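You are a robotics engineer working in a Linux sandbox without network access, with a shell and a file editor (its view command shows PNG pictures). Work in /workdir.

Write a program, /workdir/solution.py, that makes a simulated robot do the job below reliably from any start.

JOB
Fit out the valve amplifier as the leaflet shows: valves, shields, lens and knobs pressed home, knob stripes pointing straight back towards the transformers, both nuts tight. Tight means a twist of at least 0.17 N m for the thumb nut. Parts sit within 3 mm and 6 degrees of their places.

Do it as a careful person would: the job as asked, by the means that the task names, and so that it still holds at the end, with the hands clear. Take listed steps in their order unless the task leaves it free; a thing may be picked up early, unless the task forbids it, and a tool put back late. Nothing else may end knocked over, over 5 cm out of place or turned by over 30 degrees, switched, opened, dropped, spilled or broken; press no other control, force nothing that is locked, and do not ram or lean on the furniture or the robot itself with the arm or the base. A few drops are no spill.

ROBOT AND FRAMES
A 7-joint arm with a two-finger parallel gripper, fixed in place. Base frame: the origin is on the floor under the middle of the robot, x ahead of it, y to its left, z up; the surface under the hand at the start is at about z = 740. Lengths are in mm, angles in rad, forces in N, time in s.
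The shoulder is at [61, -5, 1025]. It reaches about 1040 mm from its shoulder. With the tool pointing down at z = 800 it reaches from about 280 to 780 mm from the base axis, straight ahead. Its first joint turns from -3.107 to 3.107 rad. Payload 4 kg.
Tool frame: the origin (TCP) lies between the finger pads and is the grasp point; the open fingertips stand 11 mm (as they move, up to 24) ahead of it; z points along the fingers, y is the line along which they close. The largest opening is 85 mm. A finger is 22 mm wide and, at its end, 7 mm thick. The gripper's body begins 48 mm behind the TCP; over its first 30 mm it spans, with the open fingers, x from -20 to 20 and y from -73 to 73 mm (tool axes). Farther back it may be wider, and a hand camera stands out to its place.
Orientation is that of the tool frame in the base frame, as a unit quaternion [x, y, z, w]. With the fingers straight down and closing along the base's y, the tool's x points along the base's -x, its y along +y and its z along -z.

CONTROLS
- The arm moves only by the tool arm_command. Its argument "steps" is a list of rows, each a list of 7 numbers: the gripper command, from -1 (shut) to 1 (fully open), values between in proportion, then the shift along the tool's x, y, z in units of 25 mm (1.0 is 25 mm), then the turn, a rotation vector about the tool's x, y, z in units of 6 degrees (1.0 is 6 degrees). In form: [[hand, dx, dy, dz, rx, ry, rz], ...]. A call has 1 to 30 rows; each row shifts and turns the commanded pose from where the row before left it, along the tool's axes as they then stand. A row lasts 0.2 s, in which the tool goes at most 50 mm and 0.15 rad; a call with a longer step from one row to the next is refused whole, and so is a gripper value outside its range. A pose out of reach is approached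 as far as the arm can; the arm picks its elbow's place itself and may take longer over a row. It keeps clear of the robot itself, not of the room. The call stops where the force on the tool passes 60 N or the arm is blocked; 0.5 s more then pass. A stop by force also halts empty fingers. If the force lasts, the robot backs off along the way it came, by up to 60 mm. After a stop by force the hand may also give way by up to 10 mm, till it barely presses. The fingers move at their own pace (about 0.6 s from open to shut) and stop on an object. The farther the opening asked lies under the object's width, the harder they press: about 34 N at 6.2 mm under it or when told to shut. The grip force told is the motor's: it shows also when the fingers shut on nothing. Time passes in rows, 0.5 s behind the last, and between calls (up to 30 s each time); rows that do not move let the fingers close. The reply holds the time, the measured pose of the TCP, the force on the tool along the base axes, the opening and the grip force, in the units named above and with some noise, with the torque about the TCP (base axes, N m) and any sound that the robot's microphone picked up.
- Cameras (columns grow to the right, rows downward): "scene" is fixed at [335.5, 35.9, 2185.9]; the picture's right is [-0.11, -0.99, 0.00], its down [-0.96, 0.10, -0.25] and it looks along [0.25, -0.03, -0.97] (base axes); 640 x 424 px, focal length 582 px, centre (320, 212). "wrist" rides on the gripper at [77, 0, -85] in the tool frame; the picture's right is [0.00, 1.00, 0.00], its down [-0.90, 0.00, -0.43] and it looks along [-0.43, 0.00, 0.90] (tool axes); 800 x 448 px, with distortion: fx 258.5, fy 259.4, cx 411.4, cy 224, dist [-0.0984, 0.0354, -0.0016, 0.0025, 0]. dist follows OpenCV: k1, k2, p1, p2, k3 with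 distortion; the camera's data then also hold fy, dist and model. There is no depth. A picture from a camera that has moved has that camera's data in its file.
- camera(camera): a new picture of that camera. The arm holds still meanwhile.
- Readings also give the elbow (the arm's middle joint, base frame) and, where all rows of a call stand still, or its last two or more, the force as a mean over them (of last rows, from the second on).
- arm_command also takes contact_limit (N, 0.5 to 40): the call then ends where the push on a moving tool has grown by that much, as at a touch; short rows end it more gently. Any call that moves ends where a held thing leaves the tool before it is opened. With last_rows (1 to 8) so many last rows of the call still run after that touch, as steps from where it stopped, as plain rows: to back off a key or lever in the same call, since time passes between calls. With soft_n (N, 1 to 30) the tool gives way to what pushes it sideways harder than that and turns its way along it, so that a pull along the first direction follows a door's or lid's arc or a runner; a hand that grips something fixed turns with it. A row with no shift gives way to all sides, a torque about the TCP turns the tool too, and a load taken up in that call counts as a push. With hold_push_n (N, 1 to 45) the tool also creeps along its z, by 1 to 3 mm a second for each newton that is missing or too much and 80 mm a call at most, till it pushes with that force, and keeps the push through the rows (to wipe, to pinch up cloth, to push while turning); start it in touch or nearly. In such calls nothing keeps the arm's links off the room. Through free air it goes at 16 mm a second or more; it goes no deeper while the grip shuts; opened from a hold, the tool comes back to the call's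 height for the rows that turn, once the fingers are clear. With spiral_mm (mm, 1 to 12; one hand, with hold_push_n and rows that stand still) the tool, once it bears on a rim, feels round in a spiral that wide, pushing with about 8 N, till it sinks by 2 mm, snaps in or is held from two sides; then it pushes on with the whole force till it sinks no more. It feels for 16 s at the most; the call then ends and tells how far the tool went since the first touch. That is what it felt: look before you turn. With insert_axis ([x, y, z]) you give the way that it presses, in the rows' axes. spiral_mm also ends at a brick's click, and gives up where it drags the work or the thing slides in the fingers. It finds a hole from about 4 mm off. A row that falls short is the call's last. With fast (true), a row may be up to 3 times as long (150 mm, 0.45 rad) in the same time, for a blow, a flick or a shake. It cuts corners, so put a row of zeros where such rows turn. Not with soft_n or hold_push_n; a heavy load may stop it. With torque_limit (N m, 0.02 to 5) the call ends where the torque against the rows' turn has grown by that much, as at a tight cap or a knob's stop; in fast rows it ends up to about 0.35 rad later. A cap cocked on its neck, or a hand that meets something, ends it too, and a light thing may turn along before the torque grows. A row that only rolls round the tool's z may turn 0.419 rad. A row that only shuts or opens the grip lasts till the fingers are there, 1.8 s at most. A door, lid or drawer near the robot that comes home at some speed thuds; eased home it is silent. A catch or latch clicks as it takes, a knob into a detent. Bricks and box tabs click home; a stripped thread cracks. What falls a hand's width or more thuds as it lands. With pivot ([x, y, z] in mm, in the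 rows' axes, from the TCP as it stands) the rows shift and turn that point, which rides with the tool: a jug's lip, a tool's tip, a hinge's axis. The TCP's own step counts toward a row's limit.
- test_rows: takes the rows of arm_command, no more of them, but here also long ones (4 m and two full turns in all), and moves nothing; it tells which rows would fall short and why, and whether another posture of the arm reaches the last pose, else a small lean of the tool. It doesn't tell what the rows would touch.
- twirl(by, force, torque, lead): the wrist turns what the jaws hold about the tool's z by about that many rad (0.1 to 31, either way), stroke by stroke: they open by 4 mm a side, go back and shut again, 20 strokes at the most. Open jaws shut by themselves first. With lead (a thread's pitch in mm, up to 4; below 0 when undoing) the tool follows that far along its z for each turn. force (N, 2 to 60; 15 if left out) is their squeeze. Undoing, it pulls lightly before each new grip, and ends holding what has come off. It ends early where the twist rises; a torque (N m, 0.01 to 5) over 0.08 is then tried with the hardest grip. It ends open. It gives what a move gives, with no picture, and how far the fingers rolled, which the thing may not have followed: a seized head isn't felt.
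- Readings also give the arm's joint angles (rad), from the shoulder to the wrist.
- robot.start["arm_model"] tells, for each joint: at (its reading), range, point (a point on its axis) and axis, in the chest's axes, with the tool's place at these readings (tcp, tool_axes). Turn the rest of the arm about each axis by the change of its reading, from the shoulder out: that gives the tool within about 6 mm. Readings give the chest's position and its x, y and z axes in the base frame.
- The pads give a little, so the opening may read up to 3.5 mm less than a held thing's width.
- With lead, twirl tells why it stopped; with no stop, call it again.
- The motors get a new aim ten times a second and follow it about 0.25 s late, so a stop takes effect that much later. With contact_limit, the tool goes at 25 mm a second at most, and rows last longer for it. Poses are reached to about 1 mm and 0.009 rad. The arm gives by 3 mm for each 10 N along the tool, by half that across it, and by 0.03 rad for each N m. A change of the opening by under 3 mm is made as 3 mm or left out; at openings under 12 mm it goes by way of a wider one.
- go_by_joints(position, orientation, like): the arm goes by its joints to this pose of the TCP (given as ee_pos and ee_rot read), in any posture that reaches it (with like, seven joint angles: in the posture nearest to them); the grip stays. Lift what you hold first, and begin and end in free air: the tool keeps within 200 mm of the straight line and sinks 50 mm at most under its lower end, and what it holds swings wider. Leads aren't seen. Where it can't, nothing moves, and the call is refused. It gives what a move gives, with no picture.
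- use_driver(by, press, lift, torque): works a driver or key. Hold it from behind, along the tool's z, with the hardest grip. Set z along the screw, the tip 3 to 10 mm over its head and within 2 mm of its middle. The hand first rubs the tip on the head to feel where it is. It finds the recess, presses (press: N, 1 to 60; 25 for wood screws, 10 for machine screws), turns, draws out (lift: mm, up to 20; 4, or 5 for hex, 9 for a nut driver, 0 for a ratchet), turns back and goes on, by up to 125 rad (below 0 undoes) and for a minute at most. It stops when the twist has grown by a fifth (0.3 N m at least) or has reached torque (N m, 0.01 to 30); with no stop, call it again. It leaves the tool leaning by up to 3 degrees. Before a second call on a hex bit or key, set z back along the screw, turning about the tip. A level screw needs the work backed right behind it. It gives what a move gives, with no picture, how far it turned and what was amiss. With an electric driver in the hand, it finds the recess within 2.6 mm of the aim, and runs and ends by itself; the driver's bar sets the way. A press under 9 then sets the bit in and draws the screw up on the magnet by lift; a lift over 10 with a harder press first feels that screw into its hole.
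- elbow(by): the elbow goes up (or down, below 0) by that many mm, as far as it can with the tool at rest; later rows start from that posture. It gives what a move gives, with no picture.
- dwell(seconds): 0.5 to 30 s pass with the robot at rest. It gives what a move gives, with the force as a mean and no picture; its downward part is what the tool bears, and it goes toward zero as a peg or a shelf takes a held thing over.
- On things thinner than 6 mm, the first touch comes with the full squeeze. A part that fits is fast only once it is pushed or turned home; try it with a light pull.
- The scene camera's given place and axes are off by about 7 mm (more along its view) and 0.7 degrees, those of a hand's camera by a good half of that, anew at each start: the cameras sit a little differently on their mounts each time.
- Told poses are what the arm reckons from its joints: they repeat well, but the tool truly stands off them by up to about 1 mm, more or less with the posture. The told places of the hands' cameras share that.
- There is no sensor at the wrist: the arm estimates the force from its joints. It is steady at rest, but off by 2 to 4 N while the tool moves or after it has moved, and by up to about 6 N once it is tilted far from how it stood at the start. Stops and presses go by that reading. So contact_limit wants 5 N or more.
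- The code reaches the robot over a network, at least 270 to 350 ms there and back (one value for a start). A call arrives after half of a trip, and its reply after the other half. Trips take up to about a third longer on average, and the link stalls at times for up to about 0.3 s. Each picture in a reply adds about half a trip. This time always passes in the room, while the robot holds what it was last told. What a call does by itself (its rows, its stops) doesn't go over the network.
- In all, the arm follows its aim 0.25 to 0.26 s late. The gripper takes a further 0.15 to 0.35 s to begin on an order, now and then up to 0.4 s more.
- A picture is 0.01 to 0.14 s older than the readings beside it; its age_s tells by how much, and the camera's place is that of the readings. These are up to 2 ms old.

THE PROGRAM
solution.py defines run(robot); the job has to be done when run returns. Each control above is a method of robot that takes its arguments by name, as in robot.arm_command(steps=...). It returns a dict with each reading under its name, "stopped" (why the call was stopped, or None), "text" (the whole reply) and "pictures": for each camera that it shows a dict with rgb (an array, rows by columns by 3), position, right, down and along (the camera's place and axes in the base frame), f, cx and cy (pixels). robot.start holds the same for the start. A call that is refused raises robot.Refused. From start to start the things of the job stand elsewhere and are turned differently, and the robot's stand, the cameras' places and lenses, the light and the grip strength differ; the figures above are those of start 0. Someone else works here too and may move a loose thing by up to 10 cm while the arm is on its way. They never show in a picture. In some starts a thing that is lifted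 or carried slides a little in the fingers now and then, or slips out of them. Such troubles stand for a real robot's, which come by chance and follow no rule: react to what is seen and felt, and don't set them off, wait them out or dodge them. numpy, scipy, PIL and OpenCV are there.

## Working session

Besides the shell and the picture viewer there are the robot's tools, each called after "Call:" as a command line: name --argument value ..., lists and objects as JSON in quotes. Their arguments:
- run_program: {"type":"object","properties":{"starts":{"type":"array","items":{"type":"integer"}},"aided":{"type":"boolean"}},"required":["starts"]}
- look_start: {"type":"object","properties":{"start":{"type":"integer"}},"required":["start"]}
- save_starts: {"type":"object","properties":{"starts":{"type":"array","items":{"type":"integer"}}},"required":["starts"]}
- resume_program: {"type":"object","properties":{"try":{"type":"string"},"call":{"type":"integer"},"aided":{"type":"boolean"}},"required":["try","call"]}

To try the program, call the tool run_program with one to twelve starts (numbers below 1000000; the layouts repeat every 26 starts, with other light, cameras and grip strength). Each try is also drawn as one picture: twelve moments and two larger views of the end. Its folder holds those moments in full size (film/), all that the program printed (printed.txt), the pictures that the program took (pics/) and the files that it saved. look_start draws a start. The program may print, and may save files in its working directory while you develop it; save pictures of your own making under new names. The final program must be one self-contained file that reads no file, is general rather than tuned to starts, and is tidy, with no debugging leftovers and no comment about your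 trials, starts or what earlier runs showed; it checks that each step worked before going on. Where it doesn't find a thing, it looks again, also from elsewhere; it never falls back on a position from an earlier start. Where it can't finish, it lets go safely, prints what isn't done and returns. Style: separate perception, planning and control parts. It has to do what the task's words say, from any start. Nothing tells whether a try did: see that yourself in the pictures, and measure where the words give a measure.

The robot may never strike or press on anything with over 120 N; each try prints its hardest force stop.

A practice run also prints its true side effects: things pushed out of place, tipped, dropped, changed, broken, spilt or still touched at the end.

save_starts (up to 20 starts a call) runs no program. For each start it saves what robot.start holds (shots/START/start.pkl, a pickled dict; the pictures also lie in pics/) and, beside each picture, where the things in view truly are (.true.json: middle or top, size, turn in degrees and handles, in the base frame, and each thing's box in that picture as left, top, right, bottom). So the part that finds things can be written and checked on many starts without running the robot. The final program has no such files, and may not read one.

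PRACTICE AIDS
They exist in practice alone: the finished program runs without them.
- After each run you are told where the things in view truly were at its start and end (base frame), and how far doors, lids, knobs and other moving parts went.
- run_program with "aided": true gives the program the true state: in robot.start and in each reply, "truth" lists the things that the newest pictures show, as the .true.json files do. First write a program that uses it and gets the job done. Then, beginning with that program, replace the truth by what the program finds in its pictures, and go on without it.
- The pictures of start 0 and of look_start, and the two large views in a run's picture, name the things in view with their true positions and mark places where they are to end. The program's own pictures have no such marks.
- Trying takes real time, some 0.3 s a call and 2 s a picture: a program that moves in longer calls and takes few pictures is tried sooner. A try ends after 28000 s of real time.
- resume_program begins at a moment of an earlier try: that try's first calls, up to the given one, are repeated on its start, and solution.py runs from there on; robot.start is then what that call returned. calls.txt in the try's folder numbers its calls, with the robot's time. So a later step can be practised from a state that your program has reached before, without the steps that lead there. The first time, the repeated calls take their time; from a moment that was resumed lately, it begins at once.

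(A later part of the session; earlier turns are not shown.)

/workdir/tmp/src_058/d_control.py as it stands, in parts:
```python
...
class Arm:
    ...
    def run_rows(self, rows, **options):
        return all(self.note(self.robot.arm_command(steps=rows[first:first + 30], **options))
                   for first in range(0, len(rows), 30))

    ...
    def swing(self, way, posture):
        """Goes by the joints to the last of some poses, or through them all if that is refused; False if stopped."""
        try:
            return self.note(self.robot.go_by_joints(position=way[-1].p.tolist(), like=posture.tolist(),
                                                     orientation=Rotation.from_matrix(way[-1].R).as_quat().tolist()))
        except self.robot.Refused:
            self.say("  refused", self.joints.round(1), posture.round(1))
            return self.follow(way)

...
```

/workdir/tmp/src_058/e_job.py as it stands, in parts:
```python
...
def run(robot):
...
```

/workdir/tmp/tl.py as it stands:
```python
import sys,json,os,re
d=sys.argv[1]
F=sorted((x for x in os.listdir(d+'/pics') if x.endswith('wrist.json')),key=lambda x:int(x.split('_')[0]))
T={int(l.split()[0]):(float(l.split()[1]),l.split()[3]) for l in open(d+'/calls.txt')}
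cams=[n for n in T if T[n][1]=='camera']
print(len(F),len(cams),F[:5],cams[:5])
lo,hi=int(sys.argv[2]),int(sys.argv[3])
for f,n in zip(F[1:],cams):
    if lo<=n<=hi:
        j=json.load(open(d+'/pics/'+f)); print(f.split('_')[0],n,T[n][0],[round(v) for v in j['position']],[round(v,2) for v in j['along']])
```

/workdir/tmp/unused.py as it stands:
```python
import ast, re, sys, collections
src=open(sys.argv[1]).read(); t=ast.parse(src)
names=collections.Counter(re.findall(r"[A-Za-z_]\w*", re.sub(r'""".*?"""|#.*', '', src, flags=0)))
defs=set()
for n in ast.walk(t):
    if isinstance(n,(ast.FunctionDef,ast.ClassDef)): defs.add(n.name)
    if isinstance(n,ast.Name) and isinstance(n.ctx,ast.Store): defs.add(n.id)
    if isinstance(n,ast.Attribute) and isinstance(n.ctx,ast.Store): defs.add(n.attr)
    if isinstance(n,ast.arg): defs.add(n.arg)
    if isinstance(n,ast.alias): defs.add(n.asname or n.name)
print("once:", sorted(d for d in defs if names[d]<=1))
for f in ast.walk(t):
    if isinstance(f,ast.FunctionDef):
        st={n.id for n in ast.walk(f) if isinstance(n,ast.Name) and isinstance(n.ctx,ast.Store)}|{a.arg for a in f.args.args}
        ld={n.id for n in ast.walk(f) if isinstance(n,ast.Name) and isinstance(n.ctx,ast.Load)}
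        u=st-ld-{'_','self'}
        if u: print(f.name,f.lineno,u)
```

View /workdir/tmp/a.png

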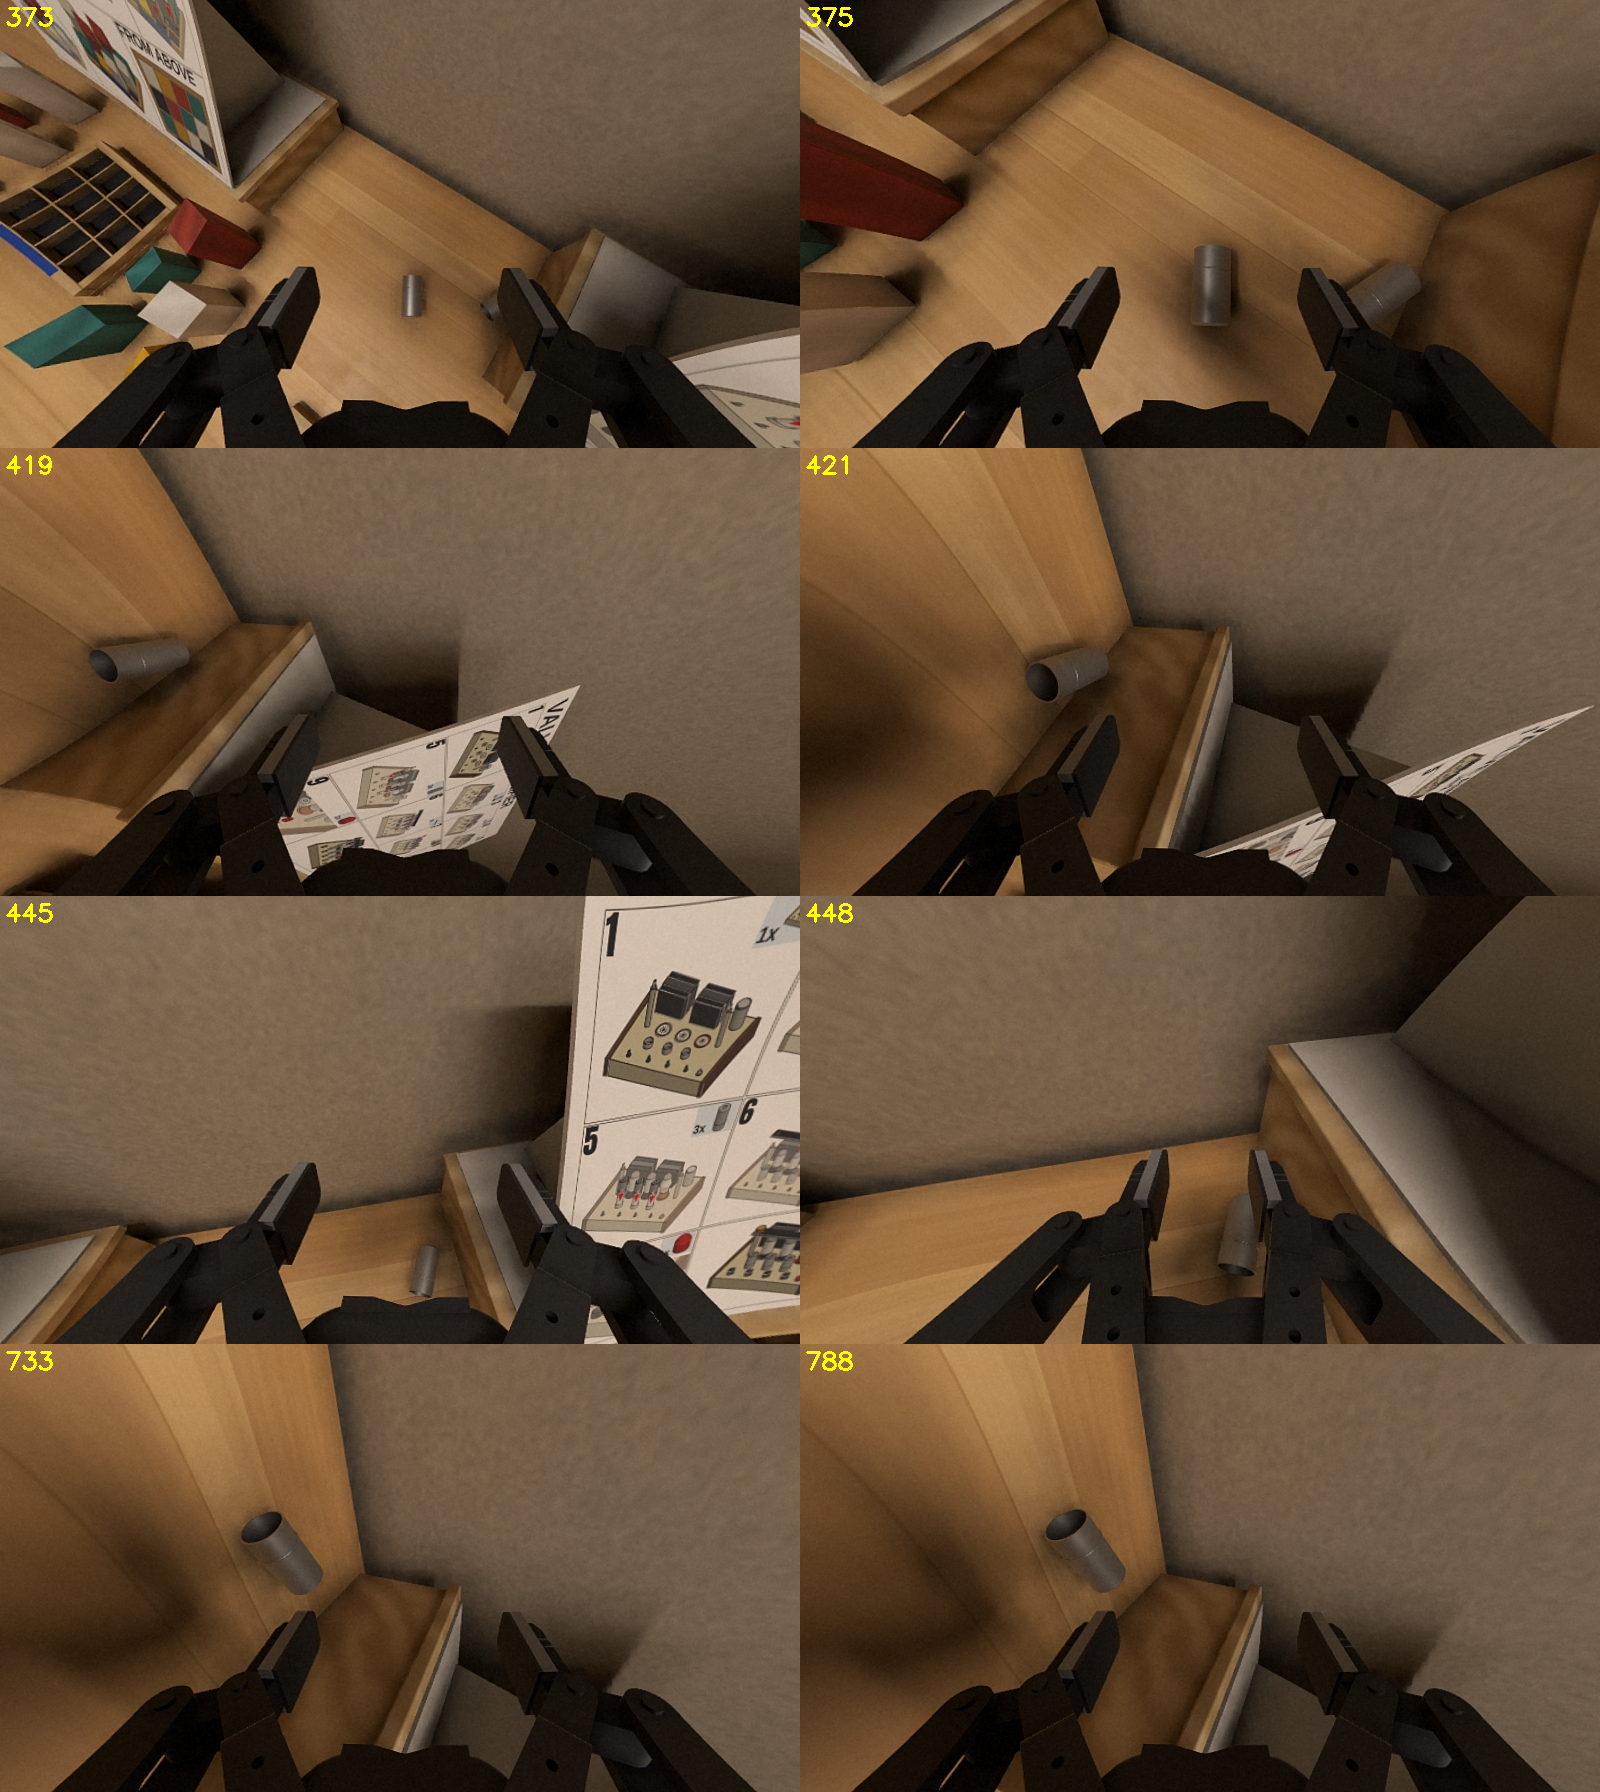

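```bash
cd /workdir; cmp solution.py runs/059_start1041/solution.py && cmp solution.py runs/058_start1032/solution.py && echo "same file as tried"
python tmp/unused.py solution.py; awk 'length>120' solution.py | wc -l
grep -n -i -E "open\(|pickle|imwrite|truth|\.load|import " solution.py | head -20
grep -n -i -E "trial|layout|start [0-9]|earlier run|debug|todo|practice" solution.py | head
grep -n "print(" solution.py
for d in runs/058_start103[2346789] runs/059_start104[01]; do echo -n "$d: survey views after the first 100 s at t="; python tmp/tl.py $d 0 2000 | awk '$3>100 && ($6 ~ /^10(79|80|78)\]$/){printf "%d ", $3}'; echo; done
```

```text
same file as tried
once: ['__matmul__']
0
6:import functools
7:import itertools
8:import math
9:from dataclasses import dataclass, field, replace
11:import cv2
12:import numpy as np
13:from scipy.optimize import least_squares
14:from scipy.spatial.transform import Rotation
1613:        return next((plan for plan in plans if self.add_way(plan.release, room, rise, plan.load)), None)
2070:        self.load = None            # the held part, in the tool frame
2088:        route = self.planner.route(arm.joints, goal, room, arm.gap, self.load)
2230:                self.load, self.taken_by = plan.load, plan.grip
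2233:        if not self.load:
2242:        if self.load and not self.arm.holds(self.load.kind):
2243:            self.load = None
2244:        return self.load is not None
2254:        swung = self.load.kind is RECTIFIER and swung_pose(tool @ self.load.pose, tool.R[:, 1], self.shoot())
2256:            self.load = Part(RECTIFIER, tool.inverse() @ swung)
2271:            part = Part(self.load.kind, release.tool @ self.load.pose)
2272:            part.pose, self.load = come_to_rest(part, self.bench.supports()), None
668:        trials = [pose.turned(move[3:], pose.p).shifted(move[:3]) for move in np.vstack([moves, -moves]) * step]
669:        here, *others = score([pose] + trials)
2056:LIGHT_PUSH, TRIAL_PUSH, SPIRAL_PUSH, FULL_PUSH = 8.0, 12.0, 28.0, 36.0
2336:            arm.press_down(line, unloaded, FULL_PUSH if short < 5 else TRIAL_PUSH, FULL_PUSH, seat - MOST_SLIDE)
466:def deck_print(x, y):
925:    def rack_print(x, y):
1014:    def footprint(self, points, margin=0):
1024:        window, mask = self.footprint(points, margin)
1029:        window, mask = self.footprint(corners)
2506:            print("Stopped:", reason)
2508:        print("Not fitted:", ", ".join(kind.name for kind in job.to_do))
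2510:        print("All parts are fitted and both nuts are tight.")
runs/058_start1032: survey views after the first 100 s at t=925 930 939 
runs/058_start1033: survey views after the first 100 s at t=668 673 681 1025 1030 1039 1988 1994 2003 
runs/058_start1034: survey views after the first 100 s at t=
runs/058_start1036: survey views after the first 100 s at t=260 266 275 414 420 429 692 698 708 1381 1386 1396 
runs/058_start1037: survey views after the first 100 s at t=256 260 267 640 645 653 882 888 897 1242 1248 1257 
runs/058_start1038: survey views after the first 100 s at t=302 307 316 549 554 563 706 710 864 870 879 922 927 937 1045 1049 1057 
runs/058_start1039: survey views after the first 100 s at t=387 392 400 496 500 508 542 547 555 595 599 607 933 939 947 
runs/059_start1040: survey views after the first 100 s at t=531 535 542 598 604 613 879 893 907 
runs/059_start1041: survey views after the first 100 s at t=568 573 582 
```

```bash
cd /workdir; sed -n 2195,2300p solution.py; python tmp/tl.py runs/059_start1041 0 2000 | awk '$3>480 && $3<620'; python tmp/tl.py runs/058_start1038 0 2000 | awk '$3>250 && $3<330'
```

```text
            seen = fit_part(GUARD, part.pose, views) if part.kind is GUARD else examine(part, views, self.bench)
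        moved = np.linalg.norm(seen.pose.p - part.pose.p)
        if self.bench.believes(seen) and moved < 12:
            tipped, part.pose, part.score = part.tipped, seen.pose, seen.score
            if part.tipped == tipped:
                return True
        self.planner.mishaps.append(hold.tool)
        self.back_out(hold)
        self.look_round(part.pose.p)
        return False

    def enter(self, hold):
        """Goes from over a hold into it; False if something is in the way."""
        arm = self.arm
        arm.set_opening(hold.opening)
        if not arm.follow([pose for pose in hold.way[1:2] if pose.p[2] < arm.pose.p[2]] + hold.way[:1], 12.0):
            return False
        arm.settle(hold.way[0])
        return arm.feel_to(hold.tool)

    def take(self, part, plan, replan):
        """Picks a part up; gives the plan as fitted to a close look, or None."""
        if not self.look_closely(part, plan.grip):
            return None
        arm, rough, plan = self.arm, plan, replan(plan.grip.tool)
        if not plan or plan.cost > rough.cost + 2.5:
            self.planner.mishaps.append(rough.grip.tool)
            self.back_out(rough.grip)
            return None
        if self.enter(plan.grip):
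            if part.flat:
                arm.follow([plan.grip.tool.shifted(-1.6 * Z)])
            arm.set_opening(0)
            if arm.holds(part.kind):
                self.bench.loose.remove(part)
                self.load, self.taken_by = plan.load, plan.grip
            else:
                arm.set_opening(plan.grip.opening)
        if not self.load:
            self.planner.mishaps.append(plan.grip.tool)
        self.back_out(plan.grip)
        if self.still_holding():
            return plan
        self.look_round(part.pose.p)
        return None

    def still_holding(self):
        if self.load and not self.arm.holds(self.load.kind):
            self.load = None
        return self.load is not None

    def carry(self, release):
        """Takes the held part over a release; False if it was lost on the way or has swung in the fingers.

        The pads touch the rectifier's bulge in two points only, so that is the one part that can swing far.
        """
        if not self.go_over(release) or not self.still_holding():
            return False
        tool = self.arm.pose
        swung = self.load.kind is RECTIFIER and swung_pose(tool @ self.load.pose, tool.R[:, 1], self.shoot())
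        if swung:
            self.load = Part(RECTIFIER, tool.inverse() @ swung)
        return not swung

    # ---- Moving a part to where it is easier to take ----

    def lay_down(self, release):
        """Lays the held part on the table; True if it was let go there."""
        arm = self.arm
        if not self.carry(release):
            return False
        lowered = arm.lower(release)
        if lowered:
            arm.feel_to(release.tool.shifted(-2 * Z), 5)
        laid = self.still_holding() and lowered
        if laid:
            part = Part(self.load.kind, release.tool @ self.load.pose)
            part.pose, self.load = come_to_rest(part, self.bench.supports()), None
            arm.set_opening(release.opening)
            self.bench.loose.append(part)
            self.fetched.add(part)
        self.back_out(release)
        return laid

    def put_away_load(self):
        """Lays the held part, if there is one, on a free spot, or else back where it lay."""
        attempt = 0
        while self.still_holding():
            if attempt == ATTEMPTS:
                raise Unfinished("there is no room to lay a part down")
            releases = self.planner.putting_down(self.bench, self.load, self.arm.joints)
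            release = next(itertools.islice(releases, attempt, None), self.taken_by)
            if self.lay_down(release):
                self.look_round(release.tool.p)
            attempt += 1

    def fetch(self, part, plan):
        plan = self.take(part, plan, lambda like: self.planner.fetching(self.bench, part, self.arm.joints, like))
        if plan and self.lay_down(plan.release) and plan.grip.opening > part.kind.width + 15:
            self.look_round((plan.release.tool @ plan.load.pose).p)

    def shove(self, part, plan):
        arm, before = self.arm, part.pose.p
        if not self.look_closely(part, plan.start):
            return
        start, end = (plan.start.shifted(part.pose.p - before), plan.end.shifted(part.pose.p - before))
280 243 518.1 [856, 187, 1107] [-0.06, -0.01, -1.0]
283 245 521.1 [876, 191, 941] [-0.05, -0.0, -1.0]
300 261 568.0 [445, -290, 1079] [-0.24, 0.16, -0.96]
302 263 573.4 [346, -321, 1079] [0.29, 0.09, -0.95]
306 266 582.6 [433, -187, 1079] [-0.09, -0.22, -0.97]
308 268 592.1 [471, -260, 1109] [-0.36, -0.44, -0.82]
310 270 595.1 [471, -260, 937] [-0.36, -0.44, -0.82]
170 142 302.2 [296, -500, 1079] [-0.16, 0.27, -0.95]
172 144 307.4 [185, -487, 1079] [0.34, -0.03, -0.94]
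176 147 316.2 [338, -396, 1079] [-0.21, -0.18, -0.96]
178 149 323.2 [530, -168, 1046] [0.39, -0.16, -0.91]
180 151 327.1 [549, -188, 1061] [0.16, -0.07, -0.98]
```

```bash
cd /workdir; cat > tmp/why.py <<'E'
import sys,subprocess
for d in sys.argv[1:]:
    calls=[l.split() for l in open(d+'/calls.txt') if l[0].isdigit()]
    name={int(c[0]):c[3] for c in calls}
    rows=[l.replace('[',' ').replace(']',' ').replace(',',' ').split() for l in subprocess.run(['python','tmp/tl.py',d,'0','2000'],capture_output=True,text=True).stdout.splitlines()]
    last=None
    for prev,r in zip(rows,rows[1:]):
        survey=lambda r: 1078<=int(r[5])<=1080
        if float(r[2])>100 and survey(r) and not survey(prev):
            seq=''.join({'arm_command':'a','go_by_joints':'J','camera':'c'}.get(name[i],'?') for i in range(int(prev[1])+1,int(r[1])))
            print(d[-4:],'t=%5.0f'%float(r[2]),'pics',prev[0],r[0],seq)
E
python tmp/why.py runs/058_start103[2346789] runs/059_start104[01]
```

```text
1032 t=  925 pics 427 444 aaaaaJJJaaaaaaJ
1033 t=  668 pics 309 326 aaaaaaaJaaaaaaJ
1033 t= 1025 pics 499 509 aaaaaaaaJ
1033 t= 1988 pics 793 797 aaJ
1036 t=  260 pics 057 141 aaaaaaaJJaaaaaaaaaaaaaaaaaaaaaaaaaaaaaaaaaaaaaaaaaaaaaaaaaaaaaaJJaaaaaaJ
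1036 t=  414 pics 196 207 aaaaaaaaJ
1036 t=  693 pics 347 356 aaaaaaJ
1036 t= 1381 pics 540 738 aaaaaaaJaaaaaaaaaaaaaaaaaaaaaaaaaaaaaaaaaaaaaaaaaaaaaaaaaaaaaaaaaaaaaaaaaaaaaaaaaaaaaaaaaaaaaaaaaaaaaaaaaaaaaaaaaaaaaaaaaaaaaaaaaaaaaaaaaaaaaaaaaaaaaaaaaaaaaaaaaaaaaaaaaaaaaaaaaaaaaaaaJJaaaaaaJ
1037 t=  256 pics 116 129 aaaaaaaaaJ
1037 t=  640 pics 302 314 aaaaaaaaaJ
1037 t=  883 pics 405 422 aaaaaaaJaaaaaaJ
1037 t= 1243 pics 615 625 aaaaaaaaJ
1038 t=  302 pics 092 170 aaaaaaaJJaaaaaaaaaaaaaaaaaaaaaaaaaaaaaaaaaaaaaaaaaaaaaaaaaaaJaaaaaaJ
1038 t=  549 pics 301 310 aaaaaaJ
1038 t=  706 pics 382 392 aaaaaaaaJ
1038 t=  865 pics 446 458 aaaaaaaaaJ
1038 t=  922 pics 468 479 aaaaaaaaaJ
1038 t= 1046 pics 522 534 aaaaaaaaaaJ
1039 t=  388 pics 195 207 aaaaaaaaaJ
1039 t=  496 pics 247 259 aaaaaaaaaJ
1039 t=  543 pics 268 279 aaaaaaaaJ
1039 t=  595 pics 289 301 aaaaaaaaaJ
1039 t=  934 pics 472 482 aaaaaaaaJ
1040 t=  531 pics 274 285 aaaaaaaaJ
1040 t=  598 pics 296 312 aaaaaaJaaaaaaJ
1040 t=  880 pics 438 450 aaaaaaaaJJJ
1041 t=  568 pics 283 300 aaaaaaaJaaaaaaJ
```

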